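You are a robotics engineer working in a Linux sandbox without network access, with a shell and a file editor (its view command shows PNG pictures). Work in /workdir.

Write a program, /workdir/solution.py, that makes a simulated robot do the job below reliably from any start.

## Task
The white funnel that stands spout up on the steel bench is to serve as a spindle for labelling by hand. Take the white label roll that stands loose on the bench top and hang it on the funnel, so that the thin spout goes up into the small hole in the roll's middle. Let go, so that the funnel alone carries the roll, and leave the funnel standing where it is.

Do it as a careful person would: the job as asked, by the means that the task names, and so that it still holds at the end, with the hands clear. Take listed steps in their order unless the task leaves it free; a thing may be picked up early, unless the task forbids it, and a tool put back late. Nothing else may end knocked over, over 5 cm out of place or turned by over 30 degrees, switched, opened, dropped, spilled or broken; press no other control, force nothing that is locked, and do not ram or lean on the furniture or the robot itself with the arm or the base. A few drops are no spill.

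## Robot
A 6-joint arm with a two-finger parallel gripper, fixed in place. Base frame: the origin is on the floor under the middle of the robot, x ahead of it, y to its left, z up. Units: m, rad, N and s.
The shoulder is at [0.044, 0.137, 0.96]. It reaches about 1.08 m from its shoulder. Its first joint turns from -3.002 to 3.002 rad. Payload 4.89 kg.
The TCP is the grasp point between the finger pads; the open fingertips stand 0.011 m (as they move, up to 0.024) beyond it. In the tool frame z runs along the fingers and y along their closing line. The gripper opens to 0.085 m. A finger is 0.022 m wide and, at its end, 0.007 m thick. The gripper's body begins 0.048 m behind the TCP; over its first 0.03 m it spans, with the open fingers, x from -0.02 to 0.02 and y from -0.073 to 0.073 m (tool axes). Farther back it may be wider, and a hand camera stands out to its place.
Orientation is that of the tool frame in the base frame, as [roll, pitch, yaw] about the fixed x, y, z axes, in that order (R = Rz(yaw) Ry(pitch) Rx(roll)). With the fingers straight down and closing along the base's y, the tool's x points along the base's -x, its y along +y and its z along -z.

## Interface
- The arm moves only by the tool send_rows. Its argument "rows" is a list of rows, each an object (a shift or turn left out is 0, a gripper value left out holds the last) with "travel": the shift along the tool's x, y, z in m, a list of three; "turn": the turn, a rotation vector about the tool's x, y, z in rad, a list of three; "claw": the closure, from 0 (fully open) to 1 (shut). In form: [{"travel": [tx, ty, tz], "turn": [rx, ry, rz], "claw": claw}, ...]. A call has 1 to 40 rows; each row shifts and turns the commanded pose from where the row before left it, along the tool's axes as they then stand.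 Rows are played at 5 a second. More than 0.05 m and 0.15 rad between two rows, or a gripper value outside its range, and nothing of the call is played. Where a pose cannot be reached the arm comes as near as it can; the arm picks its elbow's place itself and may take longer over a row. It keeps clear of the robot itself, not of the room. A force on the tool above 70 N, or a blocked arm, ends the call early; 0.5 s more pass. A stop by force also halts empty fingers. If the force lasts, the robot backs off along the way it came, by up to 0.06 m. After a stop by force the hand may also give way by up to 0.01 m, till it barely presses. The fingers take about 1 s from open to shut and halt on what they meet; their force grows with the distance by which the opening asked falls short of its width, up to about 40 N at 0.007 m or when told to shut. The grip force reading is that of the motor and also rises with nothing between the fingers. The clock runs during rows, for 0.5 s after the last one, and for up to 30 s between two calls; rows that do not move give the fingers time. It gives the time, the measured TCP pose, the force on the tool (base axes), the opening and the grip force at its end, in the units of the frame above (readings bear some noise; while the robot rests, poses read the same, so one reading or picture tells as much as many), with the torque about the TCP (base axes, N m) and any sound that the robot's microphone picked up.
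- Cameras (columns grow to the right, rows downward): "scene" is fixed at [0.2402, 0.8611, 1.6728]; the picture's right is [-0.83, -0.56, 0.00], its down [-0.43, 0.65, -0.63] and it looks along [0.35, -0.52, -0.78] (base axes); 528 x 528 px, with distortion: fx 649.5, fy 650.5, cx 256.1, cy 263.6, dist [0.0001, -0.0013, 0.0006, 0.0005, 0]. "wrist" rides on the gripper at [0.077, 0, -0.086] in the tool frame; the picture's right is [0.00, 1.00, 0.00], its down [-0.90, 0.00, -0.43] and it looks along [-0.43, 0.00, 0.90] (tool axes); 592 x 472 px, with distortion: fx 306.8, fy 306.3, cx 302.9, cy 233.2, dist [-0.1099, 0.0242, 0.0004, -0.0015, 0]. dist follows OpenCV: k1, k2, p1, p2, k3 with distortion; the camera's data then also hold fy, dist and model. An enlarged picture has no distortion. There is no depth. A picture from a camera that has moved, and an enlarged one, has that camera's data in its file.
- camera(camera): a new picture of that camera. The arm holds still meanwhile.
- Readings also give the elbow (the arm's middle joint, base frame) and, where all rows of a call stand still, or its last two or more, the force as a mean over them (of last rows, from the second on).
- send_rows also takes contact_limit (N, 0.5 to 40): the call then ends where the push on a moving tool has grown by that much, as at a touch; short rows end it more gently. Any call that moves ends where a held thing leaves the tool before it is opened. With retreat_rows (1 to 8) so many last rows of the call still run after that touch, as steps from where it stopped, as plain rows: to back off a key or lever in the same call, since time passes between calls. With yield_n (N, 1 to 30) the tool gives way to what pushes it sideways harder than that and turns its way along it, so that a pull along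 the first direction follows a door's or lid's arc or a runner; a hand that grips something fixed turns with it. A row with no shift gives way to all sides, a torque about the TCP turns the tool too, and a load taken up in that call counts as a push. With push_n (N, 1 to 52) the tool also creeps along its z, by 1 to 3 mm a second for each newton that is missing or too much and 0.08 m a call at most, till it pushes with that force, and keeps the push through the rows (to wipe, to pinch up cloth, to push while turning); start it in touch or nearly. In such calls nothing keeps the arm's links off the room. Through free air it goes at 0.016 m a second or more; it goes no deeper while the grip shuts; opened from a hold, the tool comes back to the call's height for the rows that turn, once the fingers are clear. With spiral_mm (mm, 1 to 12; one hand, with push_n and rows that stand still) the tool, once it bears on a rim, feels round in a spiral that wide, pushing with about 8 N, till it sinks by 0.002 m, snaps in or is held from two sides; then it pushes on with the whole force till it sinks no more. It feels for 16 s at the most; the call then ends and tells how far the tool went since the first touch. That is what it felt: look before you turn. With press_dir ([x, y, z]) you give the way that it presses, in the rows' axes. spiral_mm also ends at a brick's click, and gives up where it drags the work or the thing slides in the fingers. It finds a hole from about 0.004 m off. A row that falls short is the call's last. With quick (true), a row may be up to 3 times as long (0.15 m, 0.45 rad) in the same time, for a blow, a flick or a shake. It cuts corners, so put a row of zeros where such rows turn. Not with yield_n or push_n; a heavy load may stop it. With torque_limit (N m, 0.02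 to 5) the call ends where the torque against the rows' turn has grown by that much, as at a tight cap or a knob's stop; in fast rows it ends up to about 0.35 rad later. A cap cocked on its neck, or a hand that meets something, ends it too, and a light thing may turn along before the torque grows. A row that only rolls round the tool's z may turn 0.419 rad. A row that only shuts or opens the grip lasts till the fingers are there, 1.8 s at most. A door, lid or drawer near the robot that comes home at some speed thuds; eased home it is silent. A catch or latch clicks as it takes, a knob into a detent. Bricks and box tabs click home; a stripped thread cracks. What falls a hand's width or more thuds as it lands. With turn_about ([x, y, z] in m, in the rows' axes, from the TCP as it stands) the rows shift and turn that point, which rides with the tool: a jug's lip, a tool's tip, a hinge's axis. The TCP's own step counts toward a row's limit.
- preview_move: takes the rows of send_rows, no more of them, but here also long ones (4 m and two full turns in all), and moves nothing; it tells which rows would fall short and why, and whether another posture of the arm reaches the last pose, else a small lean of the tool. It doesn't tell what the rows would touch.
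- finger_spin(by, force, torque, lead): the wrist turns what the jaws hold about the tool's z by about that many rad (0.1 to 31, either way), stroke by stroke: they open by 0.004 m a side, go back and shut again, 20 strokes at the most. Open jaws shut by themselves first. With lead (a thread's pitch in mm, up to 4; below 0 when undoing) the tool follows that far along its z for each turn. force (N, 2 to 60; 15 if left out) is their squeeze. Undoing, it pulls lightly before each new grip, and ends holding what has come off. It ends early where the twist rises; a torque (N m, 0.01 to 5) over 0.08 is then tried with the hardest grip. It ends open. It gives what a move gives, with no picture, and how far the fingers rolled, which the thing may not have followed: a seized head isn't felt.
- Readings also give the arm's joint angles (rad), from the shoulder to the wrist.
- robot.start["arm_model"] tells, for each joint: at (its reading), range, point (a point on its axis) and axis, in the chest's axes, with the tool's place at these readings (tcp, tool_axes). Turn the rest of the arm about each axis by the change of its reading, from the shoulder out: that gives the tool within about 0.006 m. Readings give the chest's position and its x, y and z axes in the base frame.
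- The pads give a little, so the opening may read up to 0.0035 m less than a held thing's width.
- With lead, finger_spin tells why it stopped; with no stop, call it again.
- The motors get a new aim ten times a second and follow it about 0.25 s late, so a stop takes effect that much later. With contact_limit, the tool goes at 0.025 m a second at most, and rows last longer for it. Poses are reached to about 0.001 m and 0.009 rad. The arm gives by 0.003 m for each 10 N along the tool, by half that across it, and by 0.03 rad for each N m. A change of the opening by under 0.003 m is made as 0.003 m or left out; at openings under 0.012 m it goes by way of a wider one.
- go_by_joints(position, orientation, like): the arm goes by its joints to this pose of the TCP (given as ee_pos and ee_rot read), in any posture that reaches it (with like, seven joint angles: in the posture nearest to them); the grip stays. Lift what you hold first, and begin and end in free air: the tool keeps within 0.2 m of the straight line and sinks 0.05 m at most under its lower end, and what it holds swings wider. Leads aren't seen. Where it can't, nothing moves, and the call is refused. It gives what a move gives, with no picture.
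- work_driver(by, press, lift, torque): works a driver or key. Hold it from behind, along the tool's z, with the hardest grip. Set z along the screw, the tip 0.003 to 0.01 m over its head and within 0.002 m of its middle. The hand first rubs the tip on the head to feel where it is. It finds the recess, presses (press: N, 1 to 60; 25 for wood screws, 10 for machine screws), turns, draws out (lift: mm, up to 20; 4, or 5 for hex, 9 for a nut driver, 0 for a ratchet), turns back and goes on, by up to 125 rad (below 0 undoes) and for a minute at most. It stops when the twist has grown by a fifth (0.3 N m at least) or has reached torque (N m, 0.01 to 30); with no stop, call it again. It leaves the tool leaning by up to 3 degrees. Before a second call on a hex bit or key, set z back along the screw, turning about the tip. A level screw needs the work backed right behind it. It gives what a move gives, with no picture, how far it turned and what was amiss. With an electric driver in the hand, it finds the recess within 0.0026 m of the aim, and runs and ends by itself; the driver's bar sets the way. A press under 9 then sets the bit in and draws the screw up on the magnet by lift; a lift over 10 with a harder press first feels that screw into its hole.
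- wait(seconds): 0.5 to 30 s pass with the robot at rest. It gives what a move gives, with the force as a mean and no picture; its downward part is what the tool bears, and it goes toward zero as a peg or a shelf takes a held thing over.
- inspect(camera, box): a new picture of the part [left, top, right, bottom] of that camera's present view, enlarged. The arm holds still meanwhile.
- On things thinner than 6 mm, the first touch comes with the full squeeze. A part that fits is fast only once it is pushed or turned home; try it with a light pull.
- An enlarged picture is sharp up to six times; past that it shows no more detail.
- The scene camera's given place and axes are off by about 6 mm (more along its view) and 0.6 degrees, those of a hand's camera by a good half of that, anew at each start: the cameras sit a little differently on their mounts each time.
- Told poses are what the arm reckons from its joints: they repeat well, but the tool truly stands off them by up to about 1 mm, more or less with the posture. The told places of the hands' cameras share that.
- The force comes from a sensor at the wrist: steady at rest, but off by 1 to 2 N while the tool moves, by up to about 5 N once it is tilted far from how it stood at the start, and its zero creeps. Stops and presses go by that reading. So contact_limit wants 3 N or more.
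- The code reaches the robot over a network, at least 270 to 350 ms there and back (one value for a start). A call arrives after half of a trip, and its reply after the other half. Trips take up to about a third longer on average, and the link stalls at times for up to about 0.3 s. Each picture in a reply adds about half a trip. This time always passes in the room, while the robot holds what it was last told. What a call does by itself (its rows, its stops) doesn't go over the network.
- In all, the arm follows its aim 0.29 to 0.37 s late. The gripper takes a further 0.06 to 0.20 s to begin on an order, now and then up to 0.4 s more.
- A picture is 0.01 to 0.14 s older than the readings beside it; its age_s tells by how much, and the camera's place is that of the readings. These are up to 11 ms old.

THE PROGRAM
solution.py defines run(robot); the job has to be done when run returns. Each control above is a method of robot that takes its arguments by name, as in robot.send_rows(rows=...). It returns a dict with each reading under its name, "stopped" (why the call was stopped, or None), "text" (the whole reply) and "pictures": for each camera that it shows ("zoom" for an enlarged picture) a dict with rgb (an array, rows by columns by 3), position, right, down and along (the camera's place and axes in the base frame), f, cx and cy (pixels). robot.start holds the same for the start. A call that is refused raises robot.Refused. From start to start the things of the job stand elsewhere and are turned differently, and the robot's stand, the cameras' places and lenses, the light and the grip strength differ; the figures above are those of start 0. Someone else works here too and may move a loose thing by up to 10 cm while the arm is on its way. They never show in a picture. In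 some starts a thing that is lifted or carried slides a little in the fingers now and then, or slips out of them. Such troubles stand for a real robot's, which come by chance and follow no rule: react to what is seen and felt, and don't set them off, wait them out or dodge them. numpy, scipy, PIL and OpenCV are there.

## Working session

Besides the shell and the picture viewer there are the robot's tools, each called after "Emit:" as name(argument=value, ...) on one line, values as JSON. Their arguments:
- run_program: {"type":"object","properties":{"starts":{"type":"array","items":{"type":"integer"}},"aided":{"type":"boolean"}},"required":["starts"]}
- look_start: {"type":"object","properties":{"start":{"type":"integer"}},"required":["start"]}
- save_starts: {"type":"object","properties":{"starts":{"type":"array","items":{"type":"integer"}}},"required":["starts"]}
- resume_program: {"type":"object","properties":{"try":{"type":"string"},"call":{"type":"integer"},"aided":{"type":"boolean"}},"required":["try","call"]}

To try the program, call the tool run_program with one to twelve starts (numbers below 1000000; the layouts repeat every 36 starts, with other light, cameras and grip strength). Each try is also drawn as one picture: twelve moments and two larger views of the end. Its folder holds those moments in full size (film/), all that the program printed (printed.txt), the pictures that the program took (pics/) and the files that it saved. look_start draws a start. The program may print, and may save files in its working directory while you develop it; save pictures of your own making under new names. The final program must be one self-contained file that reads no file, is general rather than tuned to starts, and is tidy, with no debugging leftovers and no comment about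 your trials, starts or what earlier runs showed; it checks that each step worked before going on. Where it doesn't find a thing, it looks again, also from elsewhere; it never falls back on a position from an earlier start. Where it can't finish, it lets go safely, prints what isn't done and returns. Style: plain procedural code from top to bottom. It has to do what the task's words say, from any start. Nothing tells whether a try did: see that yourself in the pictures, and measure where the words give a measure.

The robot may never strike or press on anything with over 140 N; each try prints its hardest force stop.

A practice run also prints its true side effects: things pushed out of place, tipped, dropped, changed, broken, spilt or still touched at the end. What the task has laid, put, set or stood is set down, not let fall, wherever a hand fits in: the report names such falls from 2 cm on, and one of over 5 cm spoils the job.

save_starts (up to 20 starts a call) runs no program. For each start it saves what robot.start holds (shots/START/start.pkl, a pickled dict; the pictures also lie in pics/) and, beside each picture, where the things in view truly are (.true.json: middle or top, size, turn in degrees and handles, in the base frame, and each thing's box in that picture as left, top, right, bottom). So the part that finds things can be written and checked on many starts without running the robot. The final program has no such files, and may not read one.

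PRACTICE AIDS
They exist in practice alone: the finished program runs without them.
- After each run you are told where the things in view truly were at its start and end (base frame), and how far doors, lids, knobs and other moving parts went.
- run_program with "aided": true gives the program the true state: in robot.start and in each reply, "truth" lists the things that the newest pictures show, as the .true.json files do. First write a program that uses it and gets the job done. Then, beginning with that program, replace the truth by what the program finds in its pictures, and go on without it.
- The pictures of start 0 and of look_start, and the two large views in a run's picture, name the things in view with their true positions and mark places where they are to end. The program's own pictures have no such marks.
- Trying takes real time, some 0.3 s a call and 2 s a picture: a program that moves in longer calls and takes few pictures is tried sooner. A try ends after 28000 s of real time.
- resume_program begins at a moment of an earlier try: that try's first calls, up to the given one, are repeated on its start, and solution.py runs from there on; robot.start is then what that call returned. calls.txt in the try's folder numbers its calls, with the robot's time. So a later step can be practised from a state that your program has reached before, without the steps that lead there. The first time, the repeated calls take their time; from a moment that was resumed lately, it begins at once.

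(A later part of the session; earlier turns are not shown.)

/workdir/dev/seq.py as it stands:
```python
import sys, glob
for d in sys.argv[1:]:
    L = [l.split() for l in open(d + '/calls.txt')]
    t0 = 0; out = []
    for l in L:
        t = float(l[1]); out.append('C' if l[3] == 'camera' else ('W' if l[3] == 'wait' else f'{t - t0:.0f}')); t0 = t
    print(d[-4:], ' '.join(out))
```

Emit:
run_program(starts=[2012,2013,2014,2015,2016,2017,2018,2019,2020,2021,2022,2023])

```text
start 2012: the program ran to its end; ended at 51 s after 22 calls; force stops 0; side effects: none; picture: runs/029_start2012/film.png
truly, at the start (base frame, m): label roll middle [0.491, 0.675, 0.929], turned -83.0 degrees; funnel middle [0.963, 0.248, 0.962], turned 11.0 degrees
truly, at the end (base frame, m): label roll middle [0.953, 0.246, 0.997], turned -125.0 degrees; funnel middle [0.963, 0.248, 0.962], turned 11.0 degrees; probe thermometer middle [0.896, 0.514, 0.909], turned -45.0 degrees; thermometer key middle [0.832, 0.578, 0.919], slid to -0.0 (shut 0.0, open 0.002); empty pint tub middle [1.124, 0.432, 0.937], turned -45.0 degrees
truly, parts that move: thermometer key slides from 0 (shut) to 2 (open) mm: -0 at the start, -0 to -0 on the way, -0 at the end; top bench drawer unit drawer slides from 0 (shut) to 635 (open) mm: 0 at the start, 0 to 0 on the way, 0 at the end; printer switch turns from -24 (shut) to 24 (open) degrees: -24 at the start, -24 to -24 on the way, -24 at the end; feed key slides from 0 (shut) to 2 (open) mm: -0 at the start, -0 to -0 on the way, -0 at the end; print key slides from 0 (shut) to 2 (open) mm: -0 at the start, -0 to -0 on the way, -0 at the end
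Done: the roll hangs on the funnel's spout and the hand is clear.

start 2013: the program ran to its end; ended at 51 s after 21 calls; force stops 0; side effects: none; picture: runs/029_start2013/film.png
truly, at the start (base frame, m): label roll middle [0.449, 0.666, 0.929], turned 18.0 degrees; funnel middle [0.857, 0.289, 0.962], turned 106.0 degrees
truly, at the end (base frame, m): label roll middle [0.859, 0.279, 0.997], turned -23.0 degrees; funnel middle [0.856, 0.289, 0.962], turned 107.0 degrees; empty pint tub middle [1.053, 0.361, 0.937], turned -45.0 degrees; probe thermometer middle [0.855, 0.531, 0.909], turned -45.0 degrees; thermometer key middle [0.792, 0.594, 0.919], slid to -0.0 (shut 0.0, open 0.002)
truly, parts that move: thermometer key slides from 0 (shut) to 2 (open) mm: -0 at the start, -0 to -0 on the way, -0 at the end; shop scale tare button slides from 0 (shut) to 2 (open) mm: -0 at the start, -0 to -0 on the way, -0 at the end; print key slides from 0 (shut) to 2 (open) mm: -0 at the start, -0 to -0 on the way, -0 at the end; top bench drawer unit drawer slides from 0 (shut) to 635 (open) mm: 0 at the start, 0 to 0 on the way, 0 at the end; printer switch turns from -24 (shut) to 24 (open) degrees: -24 at the start, -24 to -24 on the way, -24 at the end; feed key slides from 0 (shut) to 2 (open) mm: -0 at the start, -0 to -0 on the way, -0 at the end
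Done: the roll hangs on the funnel's spout and the hand is clear.

start 2014: the program ran to its end; ended at 45 s after 21 calls; force stops 0; side effects: none; picture: runs/029_start2014/film.png
truly, at the start (base frame, m): label roll middle [0.594, 0.725, 0.929], turned -136.0 degrees; funnel middle [0.739, 0.5, 0.962], turned -136.0 degrees
truly, at the end (base frame, m): label roll middle [0.745, 0.509, 0.997], turned -154.0 degrees; funnel middle [0.738, 0.501, 0.962], turned -136.0 degrees; tub lid middle [0.76, 0.718, 0.904], turned -45.0 degrees; thermometer key middle [0.888, 0.634, 0.919], slid to -0.0 (shut 0.0, open 0.002); probe thermometer middle [0.952, 0.57, 0.909], turned -45.0 degrees; printer switch middle [0.948, 0.637, 0.918], turned to -24.0 degrees (shut -24.0, open 24.0); print key middle [0.908, 0.717, 0.954], slid to -0.0 (shut 0.0, open 0.002); feed key middle [0.957, 0.668, 0.954], slid to -0.0 (shut 0.0, open 0.002)
truly, parts that move: thermometer key slides from 0 (shut) to 2 (open) mm: -0 at the start, -0 to -0 on the way, -0 at the end; printer switch turns from -24 (shut) to 24 (open) degrees: -24 at the start, -24 to -24 on the way, -24 at the end; print key slides from 0 (shut) to 2 (open) mm: -0 at the start, -0 to -0 on the way, -0 at the end; feed key slides from 0 (shut) to 2 (open) mm: -0 at the start, -0 to -0 on the way, -0 at the end; shop scale tare button slides from 0 (shut) to 2 (open) mm: -0 at the start, -0 to -0 on the way, -0 at the end; top bench drawer unit drawer slides from 0 (shut) to 635 (open) mm: 0 at the start, 0 to 0 on the way, 0 at the end; second bench drawer unit drawer slides from 0 (shut) to 635 (open) mm: 0 at the start, 0 to 0 on the way, 0 at the end; printer cover turns from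 0 (shut) to 100 (open) degrees: -0 at the start, -0 to -0 on the way, -0 at the end
Done: the roll hangs on the funnel's spout and the hand is clear.

start 2015: the program ran to its end; ended at 47 s after 22 calls; force stops 0; side effects: none; picture: runs/029_start2015/film.png
truly, at the start (base frame, m): label roll middle [0.486, 0.742, 0.929], turned 134.0 degrees; funnel middle [0.648, 0.449, 0.962], turned 148.0 degrees
truly, at the end (base frame, m): label roll middle [0.655, 0.444, 0.997], turned 111.0 degrees; funnel middle [0.647, 0.45, 0.962], turned 148.0 degrees; thermometer key middle [0.812, 0.645, 0.919], slid to -0.0 (shut 0.0, open 0.002); probe thermometer middle [0.875, 0.581, 0.909], turned -45.0 degrees
truly, parts that move: thermometer key slides from 0 (shut) to 2 (open) mm: -0 at the start, -0 to -0 on the way, -0 at the end; shop scale tare button slides from 0 (shut) to 2 (open) mm: -0 at the start, -0 to -0 on the way, -0 at the end; top bench drawer unit drawer slides from 0 (shut) to 635 (open) mm: 0 at the start, 0 to 0 on the way, 0 at the end; print key slides from 0 (shut) to 2 (open) mm: -0 at the start, -0 to -0 on the way, -0 at the end; printer switch turns from -24 (shut) to 24 (open) degrees: -24 at the start, -24 to -24 on the way, -24 at the end; feed key slides from 0 (shut) to 2 (open) mm: -0 at the start, -0 to -0 on the way, -0 at the end
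Done: the roll hangs on the funnel's spout and the hand is clear.

start 2016: the program ran to its end; ended at 46 s after 22 calls; force stops 0; side effects: none; picture: runs/029_start2016/film.png
truly, at the start (base frame, m): label roll middle [0.517, 0.67, 0.929], turned -68.0 degrees; funnel middle [0.642, 0.46, 0.962], turned 66.0 degrees
truly, at the end (base frame, m): label roll middle [0.638, 0.451, 0.997], turned -86.0 degrees; funnel middle [0.643, 0.46, 0.962], turned 66.0 degrees
truly, parts that move: shop scale tare button slides from 0 (shut) to 2 (open) mm: -0 at the start, -0 to -0 on the way, -0 at the end; thermometer key slides from 0 (shut) to 2 (open) mm: -0 at the start, -0 to -0 on the way, -0 at the end; print key slides from 0 (shut) to 2 (open) mm: -0 at the start, -0 to -0 on the way, -0 at the end; top bench drawer unit drawer slides from 0 (shut) to 635 (open) mm: 0 at the start, 0 to 0 on the way, 0 at the end; feed key slides from 0 (shut) to 2 (open) mm: -0 at the start, -0 to -0 on the way, -0 at the end; printer switch turns from -24 (shut) to 24 (open) degrees: -24 at the start, -24 to -24 on the way, -24 at the end; microwave power dial turns from 0 (shut) to 180 (open) degrees: 180 at the start, 180 to 180 on the way, 180 at the end; microwave timer dial turns from 0 (shut) to 300 (open) degrees: 0 at the start, 0 to 0 on the way, 0 at the end
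Done: the roll hangs on the funnel's spout and the hand is clear.

start 2017: the program ran to its end; ended at 99 s after 47 calls; force stops 0; side effects: none; picture: runs/029_start2017/film.png
truly, at the start (base frame, m): label roll middle [0.54, 0.63, 0.929], turned 46.0 degrees; funnel middle [0.863, 0.315, 0.962], turned -169.0 degrees
truly, at the end (base frame, m): label roll middle [0.872, 0.317, 0.997], turned 4.0 degrees; funnel middle [0.863, 0.315, 0.962], turned -169.0 degrees; probe thermometer middle [0.873, 0.561, 0.909], turned -45.0 degrees; thermometer key middle [0.809, 0.625, 0.919], slid to -0.0 (shut 0.0, open 0.002); empty pint tub middle [1.089, 0.467, 0.937], turned -45.0 degrees
truly, parts that move: thermometer key slides from 0 (shut) to 2 (open) mm: -0 at the start, -0 to -0 on the way, -0 at the end; print key slides from 0 (shut) to 2 (open) mm: -0 at the start, -0 to -0 on the way, -0 at the end; top bench drawer unit drawer slides from 0 (shut) to 635 (open) mm: 0 at the start, 0 to 0 on the way, 0 at the end; printer switch turns from -24 (shut) to 24 (open) degrees: -24 at the start, -24 to -24 on the way, -24 at the end; feed key slides from 0 (shut) to 2 (open) mm: -0 at the start, -0 to -0 on the way, -0 at the end; second bench drawer unit drawer slides from 0 (shut) to 635 (open) mm: 0 at the start, 0 to 0 on the way, 0 at the end
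The roll is not in the hand; looking for it again.
The roll slipped out of the hand; looking for it again.
Done: the roll hangs on the funnel's spout and the hand is clear.

start 2018: the program ran to its end; ended at 140 s after 71 calls; force stops 0; side effects: none; picture: runs/029_start2018/film.png
truly, at the start (base frame, m): label roll middle [0.132, 0.827, 0.929], turned 76.0 degrees; funnel middle [0.378, 0.864, 0.962], turned -110.0 degrees
truly, at the end (base frame, m): label roll middle [0.38, 0.874, 0.997], turned 54.0 degrees; funnel middle [0.377, 0.864, 0.962], turned -110.0 degrees; probe thermometer middle [0.231, 1.03, 0.909], turned 0.0 degrees; empty pint tub middle [0.49, 1.05, 0.937], turned 0.0 degrees; thermometer key middle [0.141, 1.03, 0.919], slid to -0.0 (shut 0.0, open 0.002); printer switch middle [0.22, 1.12, 0.918], turned to -24.0 degrees (shut -24.0, open 24.0)
truly, parts that move: thermometer key slides from 0 (shut) to 2 (open) mm: -0 at the start, -0 to -0 on the way, -0 at the end; printer switch turns from -24 (shut) to 24 (open) degrees: -24 at the start, -24 to -24 on the way, -24 at the end; print key slides from 0 (shut) to 2 (open) mm: -0 at the start, -0 to -0 on the way, -0 at the end; feed key slides from 0 (shut) to 2 (open) mm: -0 at the start, -0 to -0 on the way, -0 at the end; top bench drawer unit drawer slides from 0 (shut) to 635 (open) mm: 0 at the start, 0 to 0 on the way, 0 at the end; shop scale tare button slides from 0 (shut) to 2 (open) mm: -0 at the start, -0 to -0 on the way, -0 at the end; second bench drawer unit drawer slides from 0 (shut) to 635 (open) mm: 0 at the start, 0 to 0 on the way, 0 at the end
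The roll is not in the hand; looking for it again.
The roll is not in the hand; looking for it again.
The roll slipped out of the hand; looking for it again.
The roll slipped out of the hand; looking for it again.
Done: the roll hangs on the funnel's spout and the hand is clear.

start 2019: the program ran to its end; ended at 80 s after 34 calls; force stops 0; side effects: none; picture: runs/029_start2019/film.png
truly, at the start (base frame, m): label roll middle [0.581, 0.669, 0.929], turned -41.0 degrees; funnel middle [0.921, 0.296, 0.962], turned 145.0 degrees
truly, at the end (base frame, m): label roll middle [0.93, 0.291, 0.997], turned -77.0 degrees; funnel middle [0.921, 0.296, 0.962], turned 145.0 degrees; empty pint tub middle [1.053, 0.432, 0.937], turned -45.0 degrees; probe thermometer middle [0.848, 0.538, 0.909], turned -45.0 degrees; thermometer key middle [0.785, 0.601, 0.919], slid to -0.0 (shut 0.0, open 0.002); used tasting cup middle [1.156, 0.329, 0.935], turned -45.0 degrees
truly, parts that move: thermometer key slides from 0 (shut) to 2 (open) mm: -0 at the start, -0 to -0 on the way, -0 at the end; print key slides from 0 (shut) to 2 (open) mm: -0 at the start, -0 to -0 on the way, -0 at the end; feed key slides from 0 (shut) to 2 (open) mm: -0 at the start, -0 to -0 on the way, -0 at the end; printer switch turns from -24 (shut) to 24 (open) degrees: -24 at the start, -24 to -24 on the way, -24 at the end
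The roll is not in the hand; looking for it again.
Done: the roll hangs on the funnel's spout and the hand is clear.

start 2020: the program ran to its end; ended at 43 s after 21 calls; force stops 0; side effects: none; picture: runs/029_start2020/film.png
truly, at the start (base frame, m): label roll middle [0.07, 0.851, 0.929], turned -148.0 degrees; funnel middle [0.344, 0.875, 0.962], turned 86.0 degrees
truly, at the end (base frame, m): label roll middle [0.343, 0.864, 0.997], turned -169.0 degrees; funnel middle [0.344, 0.875, 0.962], turned 86.0 degrees; probe thermometer middle [0.22, 0.978, 0.909], turned 0.0 degrees; thermometer key middle [0.13, 0.978, 0.919], slid to -0.0 (shut 0.0, open 0.002); empty pint tub middle [0.44, 1.1, 0.937], turned 0.0 degrees
truly, parts that move: thermometer key slides from 0 (shut) to 2 (open) mm: -0 at the start, -0 to -0 on the way, -0 at the end; printer switch turns from -24 (shut) to 24 (open) degrees: -24 at the start, -24 to -24 on the way, -24 at the end; top bench drawer unit drawer slides from 0 (shut) to 635 (open) mm: 0 at the start, 0 to 0 on the way, 0 at the end; second bench drawer unit drawer slides from 0 (shut) to 635 (open) mm: 0 at the start, 0 to 0 on the way, 0 at the end; feed key slides from 0 (shut) to 2 (open) mm: -0 at the start, -0 to -0 on the way, -0 at the end; print key slides from 0 (shut) to 2 (open) mm: -0 at the start, -0 to -0 on the way, -0 at the end
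Done: the roll hangs on the funnel's spout and the hand is clear.

start 2021: the program ran to its end; ended at 100 s after 49 calls; force stops 0; side effects: none; picture: runs/029_start2021/film.png
truly, at the start (base frame, m): label roll middle [0.053, 0.759, 0.929], turned -125.0 degrees; funnel middle [0.504, 0.754, 0.962], turned 4.0 degrees
truly, at the end (base frame, m): label roll middle [0.494, 0.754, 0.997], turned -167.0 degrees; funnel middle [0.504, 0.754, 0.962], turned 4.0 degrees; probe thermometer middle [0.27, 0.912, 0.909], turned 0.0 degrees; thermometer key middle [0.18, 0.912, 0.919], slid to -0.0 (shut 0.0, open 0.002); empty pint tub middle [0.49, 1.0, 0.937], turned 0.0 degrees
truly, parts that move: thermometer key slides from 0 (shut) to 2 (open) mm: -0 at the start, -0 to -0 on the way, -0 at the end; printer switch turns from -24 (shut) to 24 (open) degrees: -24 at the start, -24 to -24 on the way, -24 at the end; top bench drawer unit drawer slides from 0 (shut) to 635 (open) mm: 0 at the start, 0 to 0 on the way, 0 at the end; second bench drawer unit drawer slides from 0 (shut) to 635 (open) mm: 0 at the start, 0 to 0 on the way, 0 at the end; feed key slides from 0 (shut) to 2 (open) mm: -0 at the start, -0 to -0 on the way, -0 at the end; print key slides from 0 (shut) to 2 (open) mm: -0 at the start, -0 to -0 on the way, -0 at the end
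The roll is not in the hand; looking for it again.
The roll slipped out of the hand; looking for it again.
Done: the roll hangs on the funnel's spout and the hand is clear.

start 2022: the program ran to its end; ended at 70 s after 35 calls; force stops 0; side effects: none; picture: runs/029_start2022/film.png
truly, at the start (base frame, m): label roll middle [0.103, 0.844, 0.929], turned -34.0 degrees; funnel middle [0.468, 0.767, 0.962], turned -165.0 degrees
truly, at the end (base frame, m): label roll middle [0.478, 0.77, 0.997], turned -57.0 degrees; funnel middle [0.469, 0.767, 0.962], turned -165.0 degrees
truly, parts that move: thermometer key slides from 0 (shut) to 2 (open) mm: -0 at the start, -0 to -0 on the way, -0 at the end; print key slides from 0 (shut) to 2 (open) mm: -0 at the start, -0 to -0 on the way, -0 at the end; printer switch turns from -24 (shut) to 24 (open) degrees: -24 at the start, -24 to -24 on the way, -24 at the end; feed key slides from 0 (shut) to 2 (open) mm: -0 at the start, -0 to -0 on the way, -0 at the end; top bench drawer unit drawer slides from 0 (shut) to 635 (open) mm: 0 at the start, 0 to 0 on the way, 0 at the end; second bench drawer unit drawer slides from 0 (shut) to 635 (open) mm: 0 at the start, 0 to 0 on the way, 0 at the end
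The roll slipped out of the hand; looking for it again.
Done: the roll hangs on the funnel's spout and the hand is clear.

start 2023: the program ran to its end; ended at 42 s after 22 calls; force stops 0; side effects: none; picture: runs/029_start2023/film.png
truly, at the start (base frame, m): label roll middle [0.312, 0.957, 0.929], turned -144.0 degrees; funnel middle [0.496, 0.944, 0.962], turned -12.0 degrees
truly, at the end (base frame, m): label roll middle [0.487, 0.947, 0.997], turned -153.0 degrees; funnel middle [0.496, 0.944, 0.962], turned -12.0 degrees; empty pint tub middle [0.49, 1.1, 0.937], turned 0.0 degrees; used tasting cup middle [0.635, 1.1, 0.935], turned 0.0 degrees; probe thermometer middle [0.27, 1.119, 0.909], turned 0.0 degrees; thermometer key middle [0.18, 1.119, 0.919], slid to -0.0 (shut 0.0, open 0.002)
truly, parts that move: thermometer key slides from 0 (shut) to 2 (open) mm: -0 at the start, -0 to -0 on the way, -0 at the end; printer switch turns from -24 (shut) to 24 (open) degrees: -24 at the start, -24 to -24 on the way, -24 at the end; feed key slides from 0 (shut) to 2 (open) mm: -0 at the start, -0 to -0 on the way, -0 at the end; print key slides from 0 (shut) to 2 (open) mm: -0 at the start, -0 to -0 on the way, -0 at the end; top bench drawer unit drawer slides from 0 (shut) to 635 (open) mm: 0 at the start, 0 to 0 on the way, 0 at the end; second bench drawer unit drawer slides from 0 (shut) to 635 (open) mm: 0 at the start, 0 to 0 on the way, 0 at the end; shop scale tare button slides from 0 (shut) to 2 (open) mm: -0 at the start, -0 to -0 on the way, -0 at the end
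Done: the roll hangs on the funnel's spout and the hand is clear.
```

Emit:
run_program(starts=[2024,2025,2026,2027,2028,2029,2030,2031,2032,2033,2034,2035])

```text
start 2024: the program ran to its end; ended at 45 s after 21 calls; force stops 0; side effects: none; picture: runs/030_start2024/film.png
truly, at the start (base frame, m): label roll middle [0.021, 0.807, 0.929], turned -168.0 degrees; funnel middle [0.301, 0.873, 0.962], turned -125.0 degrees
truly, at the end (base frame, m): label roll middle [0.306, 0.883, 0.997], turned 174.0 degrees; funnel middle [0.3, 0.874, 0.962], turned -125.0 degrees; thermometer key middle [0.267, 1.03, 0.919], slid to -0.0 (shut 0.0, open 0.002); probe thermometer middle [0.357, 1.03, 0.909], turned 0.0 degrees; tub lid middle [0.08, 1.045, 0.904], turned 0.0 degrees; printer switch middle [0.27, 1.12, 0.918], turned to -24.0 degrees (shut -24.0, open 24.0); feed key middle [0.255, 1.149, 0.954], slid to -0.0 (shut 0.0, open 0.002); print key middle [0.185, 1.149, 0.954], slid to -0.0 (shut 0.0, open 0.002)
truly, parts that move: thermometer key slides from 0 (shut) to 2 (open) mm: -0 at the start, -0 to -0 on the way, -0 at the end; printer switch turns from -24 (shut) to 24 (open) degrees: -24 at the start, -24 to -24 on the way, -24 at the end; feed key slides from 0 (shut) to 2 (open) mm: -0 at the start, -0 to -0 on the way, -0 at the end; print key slides from 0 (shut) to 2 (open) mm: -0 at the start, -0 to -0 on the way, -0 at the end; top bench drawer unit drawer slides from 0 (shut) to 635 (open) mm: 0 at the start, 0 to 0 on the way, 0 at the end; shop scale tare button slides from 0 (shut) to 2 (open) mm: -0 at the start, -0 to -0 on the way, -0 at the end
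Done: the roll hangs on the funnel's spout and the hand is clear.

start 2025: the program ran to its end; ended at 70 s after 35 calls; force stops 0; side effects: none; picture: runs/030_start2025/film.png
truly, at the start (base frame, m): label roll middle [-0.02, 0.769, 0.929], turned -12.0 degrees; funnel middle [0.469, 0.847, 0.962], turned 57.0 degrees
truly, at the end (base frame, m): label roll middle [0.464, 0.84, 0.997], turned -52.0 degrees; funnel middle [0.469, 0.848, 0.962], turned 58.0 degrees; probe thermometer middle [0.27, 0.977, 0.909], turned 0.0 degrees; thermometer key middle [0.18, 0.977, 0.919], slid to -0.0 (shut 0.0, open 0.002); empty pint tub middle [0.49, 1.05, 0.937], turned 0.0 degrees
truly, parts that move: thermometer key slides from 0 (shut) to 2 (open) mm: -0 at the start, -0 to -0 on the way, -0 at the end; top bench drawer unit drawer slides from 0 (shut) to 635 (open) mm: 0 at the start, 0 to 0 on the way, 0 at the end; printer switch turns from -24 (shut) to 24 (open) degrees: -24 at the start, -24 to -24 on the way, -24 at the end; second bench drawer unit drawer slides from 0 (shut) to 635 (open) mm: 0 at the start, 0 to 0 on the way, 0 at the end; feed key slides from 0 (shut) to 2 (open) mm: -0 at the start, -0 to -0 on the way, -0 at the end; print key slides from 0 (shut) to 2 (open) mm: -0 at the start, -0 to -0 on the way, -0 at the end
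The roll slipped out of the hand; looking for it again.
Done: the roll hangs on the funnel's spout and the hand is clear.

start 2026: the program ran to its end; ended at 42 s after 21 calls; force stops 0; side effects: none; picture: runs/030_start2026/film.png
truly, at the start (base frame, m): label roll middle [0.057, 0.756, 0.929], turned -108.0 degrees; funnel middle [0.252, 0.839, 0.962], turned 11.0 degrees
truly, at the end (base frame, m): label roll middle [0.242, 0.838, 0.997], turned -121.0 degrees; funnel middle [0.252, 0.839, 0.962], turned 11.0 degrees; thermometer key middle [0.18, 1.037, 0.919], slid to -0.0 (shut 0.0, open 0.002); probe thermometer middle [0.27, 1.037, 0.909], turned 0.0 degrees; tub lid middle [0.03, 0.995, 0.904], turned 0.0 degrees; printer switch middle [0.22, 1.07, 0.918], turned to -24.0 degrees (shut -24.0, open 24.0); feed key middle [0.205, 1.099, 0.954], slid to -0.0 (shut 0.0, open 0.002); print key middle [0.135, 1.099, 0.954], slid to -0.0 (shut 0.0, open 0.002)
truly, parts that move: thermometer key slides from 0 (shut) to 2 (open) mm: -0 at the start, -0 to -0 on the way, -0 at the end; printer switch turns from -24 (shut) to 24 (open) degrees: -24 at the start, -24 to -24 on the way, -24 at the end; feed key slides from 0 (shut) to 2 (open) mm: -0 at the start, -0 to -0 on the way, -0 at the end; print key slides from 0 (shut) to 2 (open) mm: -0 at the start, -0 to -0 on the way, -0 at the end; top bench drawer unit drawer slides from 0 (shut) to 635 (open) mm: 0 at the start, 0 to 0 on the way, 0 at the end; second bench drawer unit drawer slides from 0 (shut) to 635 (open) mm: 0 at the start, 0 to 0 on the way, 0 at the end; shop scale tare button slides from 0 (shut) to 2 (open) mm: -0 at the start, -0 to -0 on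 the way, -0 at the end
Done: the roll hangs on the funnel's spout and the hand is clear.

start 2027: the program ran to its end; ended at 44 s after 22 calls; force stops 0; side effects: none; picture: runs/030_start2027/film.png
truly, at the start (base frame, m): label roll middle [0.086, 0.829, 0.929], turned 97.0 degrees; funnel middle [0.305, 0.813, 0.962], turned -145.0 degrees
truly, at the end (base frame, m): label roll middle [0.313, 0.819, 0.997], turned 81.0 degrees; funnel middle [0.305, 0.813, 0.962], turned -145.0 degrees; probe thermometer middle [0.229, 0.98, 0.909], turned 0.0 degrees; thermometer key middle [0.139, 0.98, 0.919], slid to -0.0 (shut 0.0, open 0.002); empty pint tub middle [0.49, 1.0, 0.937], turned 0.0 degrees; printer switch middle [0.22, 1.07, 0.918], turned to -24.0 degrees (shut -24.0, open 24.0); tub lid middle [0.03, 0.995, 0.904], turned 0.0 degrees
truly, parts that move: thermometer key slides from 0 (shut) to 2 (open) mm: -0 at the start, -0 to -0 on the way, -0 at the end; printer switch turns from -24 (shut) to 24 (open) degrees: -24 at the start, -24 to -24 on the way, -24 at the end; print key slides from 0 (shut) to 2 (open) mm: -0 at the start, -0 to -0 on the way, -0 at the end; feed key slides from 0 (shut) to 2 (open) mm: -0 at the start, -0 to -0 on the way, -0 at the end; shop scale tare button slides from 0 (shut) to 2 (open) mm: -0 at the start, -0 to -0 on the way, -0 at the end; top bench drawer unit drawer slides from 0 (shut) to 635 (open) mm: 0 at the start, 0 to 0 on the way, 0 at the end; second bench drawer unit drawer slides from 0 (shut) to 635 (open) mm: 0 at the start, 0 to 0 on the way, 0 at the end
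Done: the roll hangs on the funnel's spout and the hand is clear.

start 2028: the program ran to its end; ended at 103 s after 47 calls; force stops 0; side effects: none; picture: runs/030_start2028/film.png
truly, at the start (base frame, m): label roll middle [0.663, 0.712, 0.929], turned -18.0 degrees; funnel middle [0.883, 0.286, 0.962], turned 138.0 degrees
truly, at the end (base frame, m): label roll middle [0.89, 0.279, 0.997], turned -49.0 degrees; funnel middle [0.882, 0.286, 0.962], turned 138.0 degrees; probe thermometer middle [0.928, 0.475, 0.909], turned -45.0 degrees; thermometer key middle [0.864, 0.539, 0.919], slid to -0.0 (shut 0.0, open 0.002)
truly, parts that move: thermometer key slides from 0 (shut) to 2 (open) mm: -0 at the start, -0 to -0 on the way, -0 at the end; shop scale tare button slides from 0 (shut) to 2 (open) mm: -0 at the start, -0 to -0 on the way, -0 at the end; print key slides from 0 (shut) to 2 (open) mm: -0 at the start, -0 to -0 on the way, -0 at the end; microwave power dial turns from 0 (shut) to 180 (open) degrees: 180 at the start, 180 to 180 on the way, 180 at the end; microwave timer dial turns from 0 (shut) to 300 (open) degrees: 0 at the start, 0 to 0 on the way, 0 at the end; feed key slides from 0 (shut) to 2 (open) mm: -0 at the start, -0 to -0 on the way, -0 at the end; printer switch turns from -24 (shut) to 24 (open) degrees: -24 at the start, -24 to -24 on the way, -24 at the end; top bench drawer unit drawer slides from 0 (shut) to 635 (open) mm: 0 at the start, 0 to 0 on the way, 0 at the end
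The roll is not in the hand; looking for it again.
The roll is not in the hand; looking for it again.
Done: the roll hangs on the funnel's spout and the hand is clear.

start 2029: the program ran to its end; ended at 48 s after 22 calls; force stops 0; side effects: none; picture: runs/030_start2029/film.png
truly, at the start (base frame, m): label roll middle [0.589, 0.63, 0.929], turned -166.0 degrees; funnel middle [0.74, 0.363, 0.962], turned 47.0 degrees
truly, at the end (base frame, m): label roll middle [0.733, 0.357, 0.997], turned 172.0 degrees; funnel middle [0.74, 0.364, 0.962], turned 47.0 degrees; thermometer key middle [0.819, 0.494, 0.919], slid to -0.0 (shut 0.0, open 0.002); probe thermometer middle [0.882, 0.43, 0.909], turned -45.0 degrees
truly, parts that move: thermometer key slides from 0 (shut) to 2 (open) mm: -0 at the start, -0 to -0 on the way, -0 at the end; print key slides from 0 (shut) to 2 (open) mm: -0 at the start, -0 to -0 on the way, -0 at the end; microwave power dial turns from 0 (shut) to 180 (open) degrees: 180 at the start, 180 to 180 on the way, 180 at the end; microwave timer dial turns from 0 (shut) to 300 (open) degrees: 0 at the start, 0 to 0 on the way, 0 at the end; feed key slides from 0 (shut) to 2 (open) mm: -0 at the start, -0 to -0 on the way, -0 at the end; top bench drawer unit drawer slides from 0 (shut) to 635 (open) mm: 0 at the start, 0 to 0 on the way, 0 at the end; printer switch turns from -24 (shut) to 24 (open) degrees: -24 at the start, -24 to -24 on the way, -24 at the end; second bench drawer unit drawer slides from 0 (shut) to 635 (open) mm: 0 at the start, 0 to 0 on the way, 0 at the end
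Done: the roll hangs on the funnel's spout and the hand is clear.

start 2030: the program ran to its end; ended at 46 s after 22 calls; force stops 0; side effects: none; picture: runs/030_start2030/film.png
truly, at the start (base frame, m): label roll middle [0.095, 0.896, 0.929], turned -119.0 degrees; funnel middle [0.478, 0.879, 0.962], turned -153.0 degrees
truly, at the end (base frame, m): label roll middle [0.487, 0.884, 0.997], turned -143.0 degrees; funnel middle [0.478, 0.88, 0.962], turned -153.0 degrees; empty pint tub middle [0.49, 1.05, 0.937], turned 0.0 degrees; used tasting cup middle [0.635, 1.05, 0.935], turned 0.0 degrees; probe thermometer middle [0.224, 1.03, 0.909], turned 0.0 degrees; thermometer key middle [0.134, 1.03, 0.919], slid to -0.0 (shut 0.0, open 0.002)
truly, parts that move: thermometer key slides from 0 (shut) to 2 (open) mm: -0 at the start, -0 to -0 on the way, -0 at the end; print key slides from 0 (shut) to 2 (open) mm: -0 at the start, -0 to -0 on the way, -0 at the end; printer switch turns from -24 (shut) to 24 (open) degrees: -24 at the start, -24 to -24 on the way, -24 at the end; feed key slides from 0 (shut) to 2 (open) mm: -0 at the start, -0 to -0 on the way, -0 at the end; shop scale tare button slides from 0 (shut) to 2 (open) mm: -0 at the start, -0 to -0 on the way, -0 at the end; top bench drawer unit drawer slides from 0 (shut) to 635 (open) mm: 0 at the start, 0 to 0 on the way, 0 at the end; second bench drawer unit drawer slides from 0 (shut) to 635 (open) mm: 0 at the start, 0 to 0 on the way, 0 at the end
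Done: the roll hangs on the funnel's spout and the hand is clear.

start 2031: the program ran to its end; ended at 45 s after 22 calls; force stops 0; side effects: none; picture: runs/030_start2031/film.png
truly, at the start (base frame, m): label roll middle [0.059, 0.84, 0.929], turned 26.0 degrees; funnel middle [0.323, 0.823, 0.962], turned -8.0 degrees
truly, at the end (base frame, m): label roll middle [0.313, 0.824, 0.997], turned 9.0 degrees; funnel middle [0.323, 0.822, 0.962], turned -8.0 degrees; thermometer key middle [0.227, 1.03, 0.919], slid to -0.0 (shut 0.0, open 0.002); probe thermometer middle [0.317, 1.03, 0.909], turned 0.0 degrees
truly, parts that move: thermometer key slides from 0 (shut) to 2 (open) mm: -0 at the start, -0 to -0 on the way, -0 at the end; print key slides from 0 (shut) to 2 (open) mm: -0 at the start, -0 to -0 on the way, -0 at the end; printer switch turns from -24 (shut) to 24 (open) degrees: -24 at the start, -24 to -24 on the way, -24 at the end; feed key slides from 0 (shut) to 2 (open) mm: -0 at the start, -0 to -0 on the way, -0 at the end; top bench drawer unit drawer slides from 0 (shut) to 635 (open) mm: 0 at the start, 0 to 0 on the way, 0 at the end; second bench drawer unit drawer slides from 0 (shut) to 635 (open) mm: 0 at the start, 0 to 0 on the way, 0 at the end; shop scale tare button slides from 0 (shut) to 2 (open) mm: -0 at the start, -0 to -0 on the way, -0 at the end
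Done: the roll hangs on the funnel's spout and the hand is clear.

start 2032: the program ran to its end; ended at 98 s after 46 calls; force stops 0; side effects: none; picture: runs/030_start2032/film.png
truly, at the start (base frame, m): label roll middle [0.0, 0.854, 0.929], turned -92.0 degrees; funnel middle [0.422, 0.835, 0.962], turned -104.0 degrees
truly, at the end (base frame, m): label roll middle [0.424, 0.846, 0.997], turned -131.0 degrees; funnel middle [0.421, 0.836, 0.962], turned -104.0 degrees; probe thermometer middle [0.308, 1.03, 0.909], turned 0.0 degrees; thermometer key middle [0.218, 1.03, 0.919], slid to -0.0 (shut 0.0, open 0.002); empty pint tub middle [0.49, 1.05, 0.937], turned 0.0 degrees
truly, parts that move: thermometer key slides from 0 (shut) to 2 (open) mm: -0 at the start, -0 to -0 on the way, -0 at the end; shop scale tare button slides from 0 (shut) to 2 (open) mm: -0 at the start, -0 to -0 on the way, -0 at the end; print key slides from 0 (shut) to 2 (open) mm: -0 at the start, -0 to -0 on the way, -0 at the end; feed key slides from 0 (shut) to 2 (open) mm: -0 at the start, -0 to -0 on the way, -0 at the end; printer switch turns from -24 (shut) to 24 (open) degrees: -24 at the start, -24 to -24 on the way, -24 at the end; top bench drawer unit drawer slides from 0 (shut) to 635 (open) mm: 0 at the start, 0 to 0 on the way, 0 at the end; second bench drawer unit drawer slides from 0 (shut) to 635 (open) mm: 0 at the start, 0 to 0 on the way, 0 at the end
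The roll is not in the hand; looking for it again.
The roll is not in the hand; looking for it again.
Done: the roll hangs on the funnel's spout and the hand is clear.

start 2033: the program ran to its end; ended at 44 s after 22 calls; force stops 0; side effects: none; picture: runs/030_start2033/film.png
truly, at the start (base frame, m): label roll middle [0.125, 0.84, 0.929], turned -102.0 degrees; funnel middle [0.33, 0.838, 0.962], turned -123.0 degrees
truly, at the end (base frame, m): label roll middle [0.335, 0.846, 0.997], turned -115.0 degrees; funnel middle [0.329, 0.838, 0.962], turned -123.0 degrees; probe thermometer middle [0.27, 0.976, 0.909], turned 0.0 degrees; thermometer key middle [0.18, 0.976, 0.919], slid to -0.0 (shut 0.0, open 0.002); empty pint tub middle [0.49, 1.05, 0.937], turned 0.0 degrees
truly, parts that move: thermometer key slides from 0 (shut) to 2 (open) mm: -0 at the start, -0 to -0 on the way, -0 at the end; printer switch turns from -24 (shut) to 24 (open) degrees: -24 at the start, -24 to -24 on the way, -24 at the end; top bench drawer unit drawer slides from 0 (shut) to 635 (open) mm: 0 at the start, 0 to 0 on the way, 0 at the end; second bench drawer unit drawer slides from 0 (shut) to 635 (open) mm: 0 at the start, 0 to 0 on the way, 0 at the end; feed key slides from 0 (shut) to 2 (open) mm: -0 at the start, -0 to -0 on the way, -0 at the end; print key slides from 0 (shut) to 2 (open) mm: -0 at the start, -0 to -0 on the way, -0 at the end; shop scale tare button slides from 0 (shut) to 2 (open) mm: -0 at the start, -0 to -0 on the way, -0 at the end
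Done: the roll hangs on the funnel's spout and the hand is clear.

start 2034: the program ran to its end; ended at 42 s after 22 calls; force stops 0; side effects: none; picture: runs/030_start2034/film.png
truly, at the start (base frame, m): label roll middle [0.249, 0.842, 0.929], turned 17.0 degrees; funnel middle [0.448, 0.774, 0.962], turned -30.0 degrees
truly, at the end (base frame, m): label roll middle [0.44, 0.779, 0.997], turned 4.0 degrees; funnel middle [0.448, 0.774, 0.962], turned -30.0 degrees; probe thermometer middle [0.22, 0.928, 0.909], turned 0.0 degrees; thermometer key middle [0.13, 0.928, 0.919], slid to -0.0 (shut 0.0, open 0.002); empty pint tub middle [0.44, 1.05, 0.937], turned 0.0 degrees
truly, parts that move: thermometer key slides from 0 (shut) to 2 (open) mm: -0 at the start, -0 to -0 on the way, -0 at the end; printer switch turns from -24 (shut) to 24 (open) degrees: -24 at the start, -24 to -24 on the way, -24 at the end; feed key slides from 0 (shut) to 2 (open) mm: -0 at the start, -0 to -0 on the way, -0 at the end; print key slides from 0 (shut) to 2 (open) mm: -0 at the start, -0 to -0 on the way, -0 at the end; top bench drawer unit drawer slides from 0 (shut) to 635 (open) mm: 0 at the start, 0 to 0 on the way, 0 at the end; second bench drawer unit drawer slides from 0 (shut) to 635 (open) mm: 0 at the start, 0 to 0 on the way, 0 at the end
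Done: the roll hangs on the funnel's spout and the hand is clear.

start 2035: the program ran to its end; ended at 105 s after 45 calls; force stops 0; side effects: none; picture: runs/030_start2035/film.png
truly, at the start (base frame, m): label roll middle [0.538, 0.691, 0.929], turned -27.0 degrees; funnel middle [0.934, 0.303, 0.962], turned -152.0 degrees
truly, at the end (base frame, m): label roll middle [0.942, 0.308, 0.997], turned -74.0 degrees; funnel middle [0.934, 0.303, 0.962], turned -152.0 degrees; probe thermometer middle [0.925, 0.472, 0.909], turned -45.0 degrees; thermometer key middle [0.861, 0.536, 0.919], slid to -0.0 (shut 0.0, open 0.002); empty pint tub middle [1.124, 0.361, 0.937], turned -45.0 degrees; printer switch middle [0.983, 0.601, 0.918], turned to -24.0 degrees (shut -24.0, open 24.0); feed key middle [0.993, 0.632, 0.954], slid to -0.0 (shut 0.0, open 0.002)
truly, parts that move: thermometer key slides from 0 (shut) to 2 (open) mm: -0 at the start, -0 to -0 on the way, -0 at the end; printer switch turns from -24 (shut) to 24 (open) degrees: -24 at the start, -24 to -24 on the way, -24 at the end; feed key slides from 0 (shut) to 2 (open) mm: -0 at the start, -0 to -0 on the way, -0 at the end; print key slides from 0 (shut) to 2 (open) mm: -0 at the start, -0 to -0 on the way, -0 at the end; microwave power dial turns from 0 (shut) to 180 (open) degrees: 180 at the start, 180 to 180 on the way, 180 at the end; shop scale tare button slides from 0 (shut) to 2 (open) mm: -0 at the start, -0 to -0 on the way, -0 at the end; microwave timer dial turns from 0 (shut) to 300 (open) degrees: 0 at the start, 0 to 0 on the way, 0 at the end; top bench drawer unit drawer slides from 0 (shut) to 635 (open) mm: 0 at the start, 0 to 0 on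 the way, 0 at the end
The roll is not in the hand; looking for it again.
The roll is not in the hand; looking for it again.
Done: the roll hangs on the funnel's spout and the hand is clear.
```

```bash
cd /workdir && for d in runs/028_* runs/029_* runs/030_*; do cmp -s solution.py $d/solution.py || echo differs $d; done; echo compared
echo "tries with retries: $(grep -lE 'looking for it again|setting it down' runs/0{28,29,30}_*/printed.txt | wc -l); retries: $(cat runs/0{28,29,30}_*/printed.txt | grep -cE 'looking for it again|setting it down'); done: $(cat runs/0{28,29,30}_*/printed.txt | grep -c '^Done')"
python dev/seq.py $(grep -lE 'looking for it again' runs/0{28,29,30}_*/printed.txt | xargs -n1 dirname)
python - <<'EOF'
import glob
from PIL import Image
ds = sorted(glob.glob('/workdir/runs/028_*') + glob.glob('/workdir/runs/029_*') + glob.glob('/workdir/runs/030_*'))
sheet = Image.new('RGB', (9 * 150, 4 * 190))
for i, d in enumerate(ds):
    im = Image.open(sorted(glob.glob(d + '/pics/*_wrist.png'))[-1]).convert('RGB')
    sheet.paste(im.crop((225, 50, 405, 278)).resize((150, 190)), (i % 9 * 150, i // 9 * 190))
sheet.save('/workdir/dev/ends.png')
EOF
```

```text
compared
tries with retries: 9; retries: 17; done: 36
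2017 9 C 6 C 3 1 C 4 2 2 2 2 4 C 5 C 3 1 C 4 2 3 3 2 1 2 C 3 C 3 2 C 4 2 3 1 C 3 C 2 4 C 2 2 1 2 C
2018 7 C 5 C 3 1 C 4 2 2 2 2 2 C 4 C 3 1 C 4 2 2 2 2 2 C 4 C 3 1 C 4 2 3 2 2 1 2 C 4 C 3 2 C 4 2 2 2 2 1 2 C 3 C 3 2 C 4 2 3 1 C 3 C 4 C 2 2 1 2 C
2019 9 C 6 C 3 2 C 4 2 2 2 1 5 C 6 C 3 2 C 4 2 3 4 C 3 C 2 4 C 2 2 1 2 C
2021 7 C 6 C 3 2 C 4 2 2 2 1 4 C 5 C 3 1 C 4 2 3 3 C 2 2 1 2 C 3 C 2 1 C 4 2 3 1 C 3 C 2 4 C 2 2 1 2 C
2022 7 C 5 C 3 1 C 4 2 2 2 2 1 3 C 4 C 2 2 C 4 2 2 2 C 3 C 2 4 C 2 2 1 2 C
2025 7 C 6 C 3 2 C 4 2 2 3 2 1 2 C 4 C 2 1 C 4 2 2 2 C 3 C 2 4 C 2 2 1 2 C
2028 9 C 6 C 3 2 C 4 2 2 2 1 5 C 5 C 3 1 C 1 3 2 2 2 1 5 C 5 C 3 2 C 4 2 3 3 C 3 C 2 4 C 2 2 1 2 C
2032 7 C 6 C 3 1 C 4 2 2 2 2 4 C 5 C 3 1 C 4 2 2 2 2 4 C 5 C 2 2 C 4 2 2 3 C 3 C 2 4 C 2 2 1 2 C
2035 8 C 7 C 2 2 C 4 2 2 2 1 5 C 6 C 3 2 C 4 2 2 2 1 5 C 6 C 3 1 C 4 2 2 4 C 3 C 5 C 2 2 1 2 C
```

View /workdir/dev/ends.png

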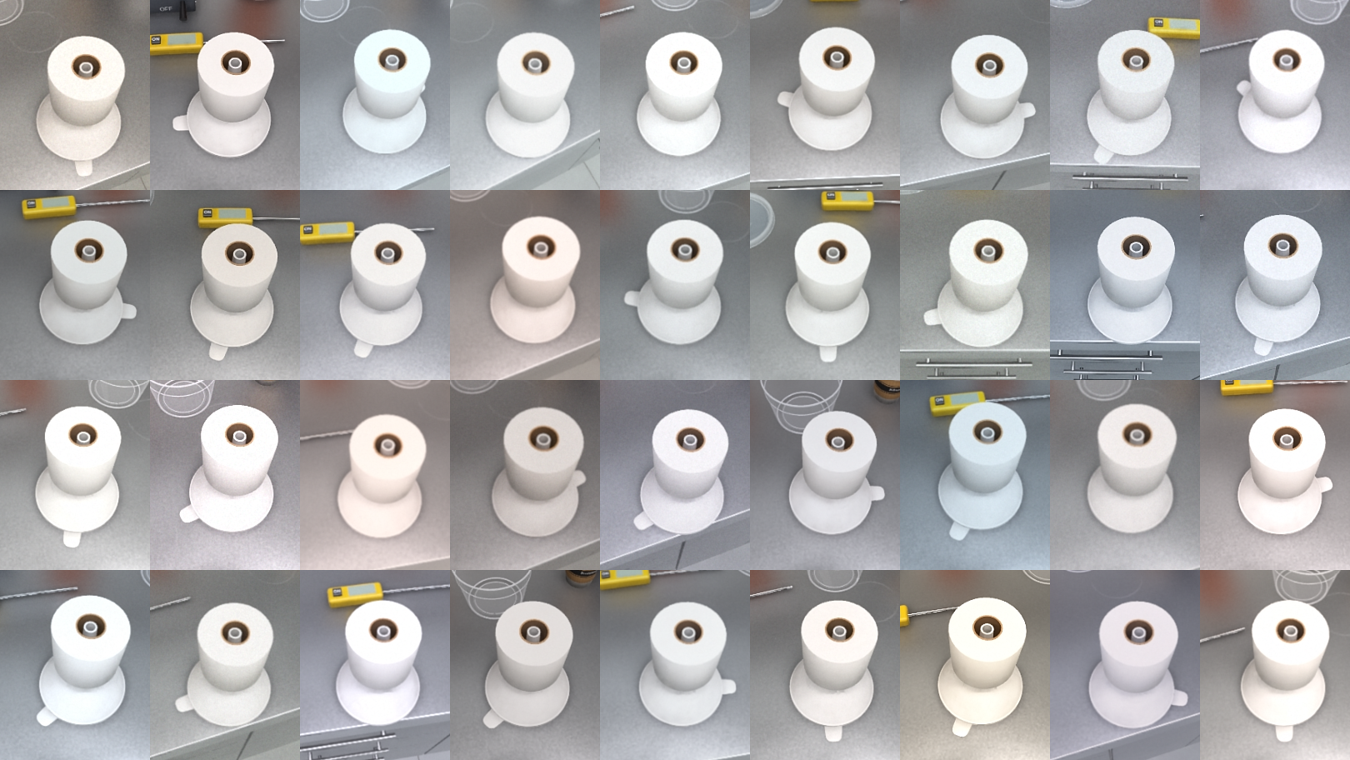

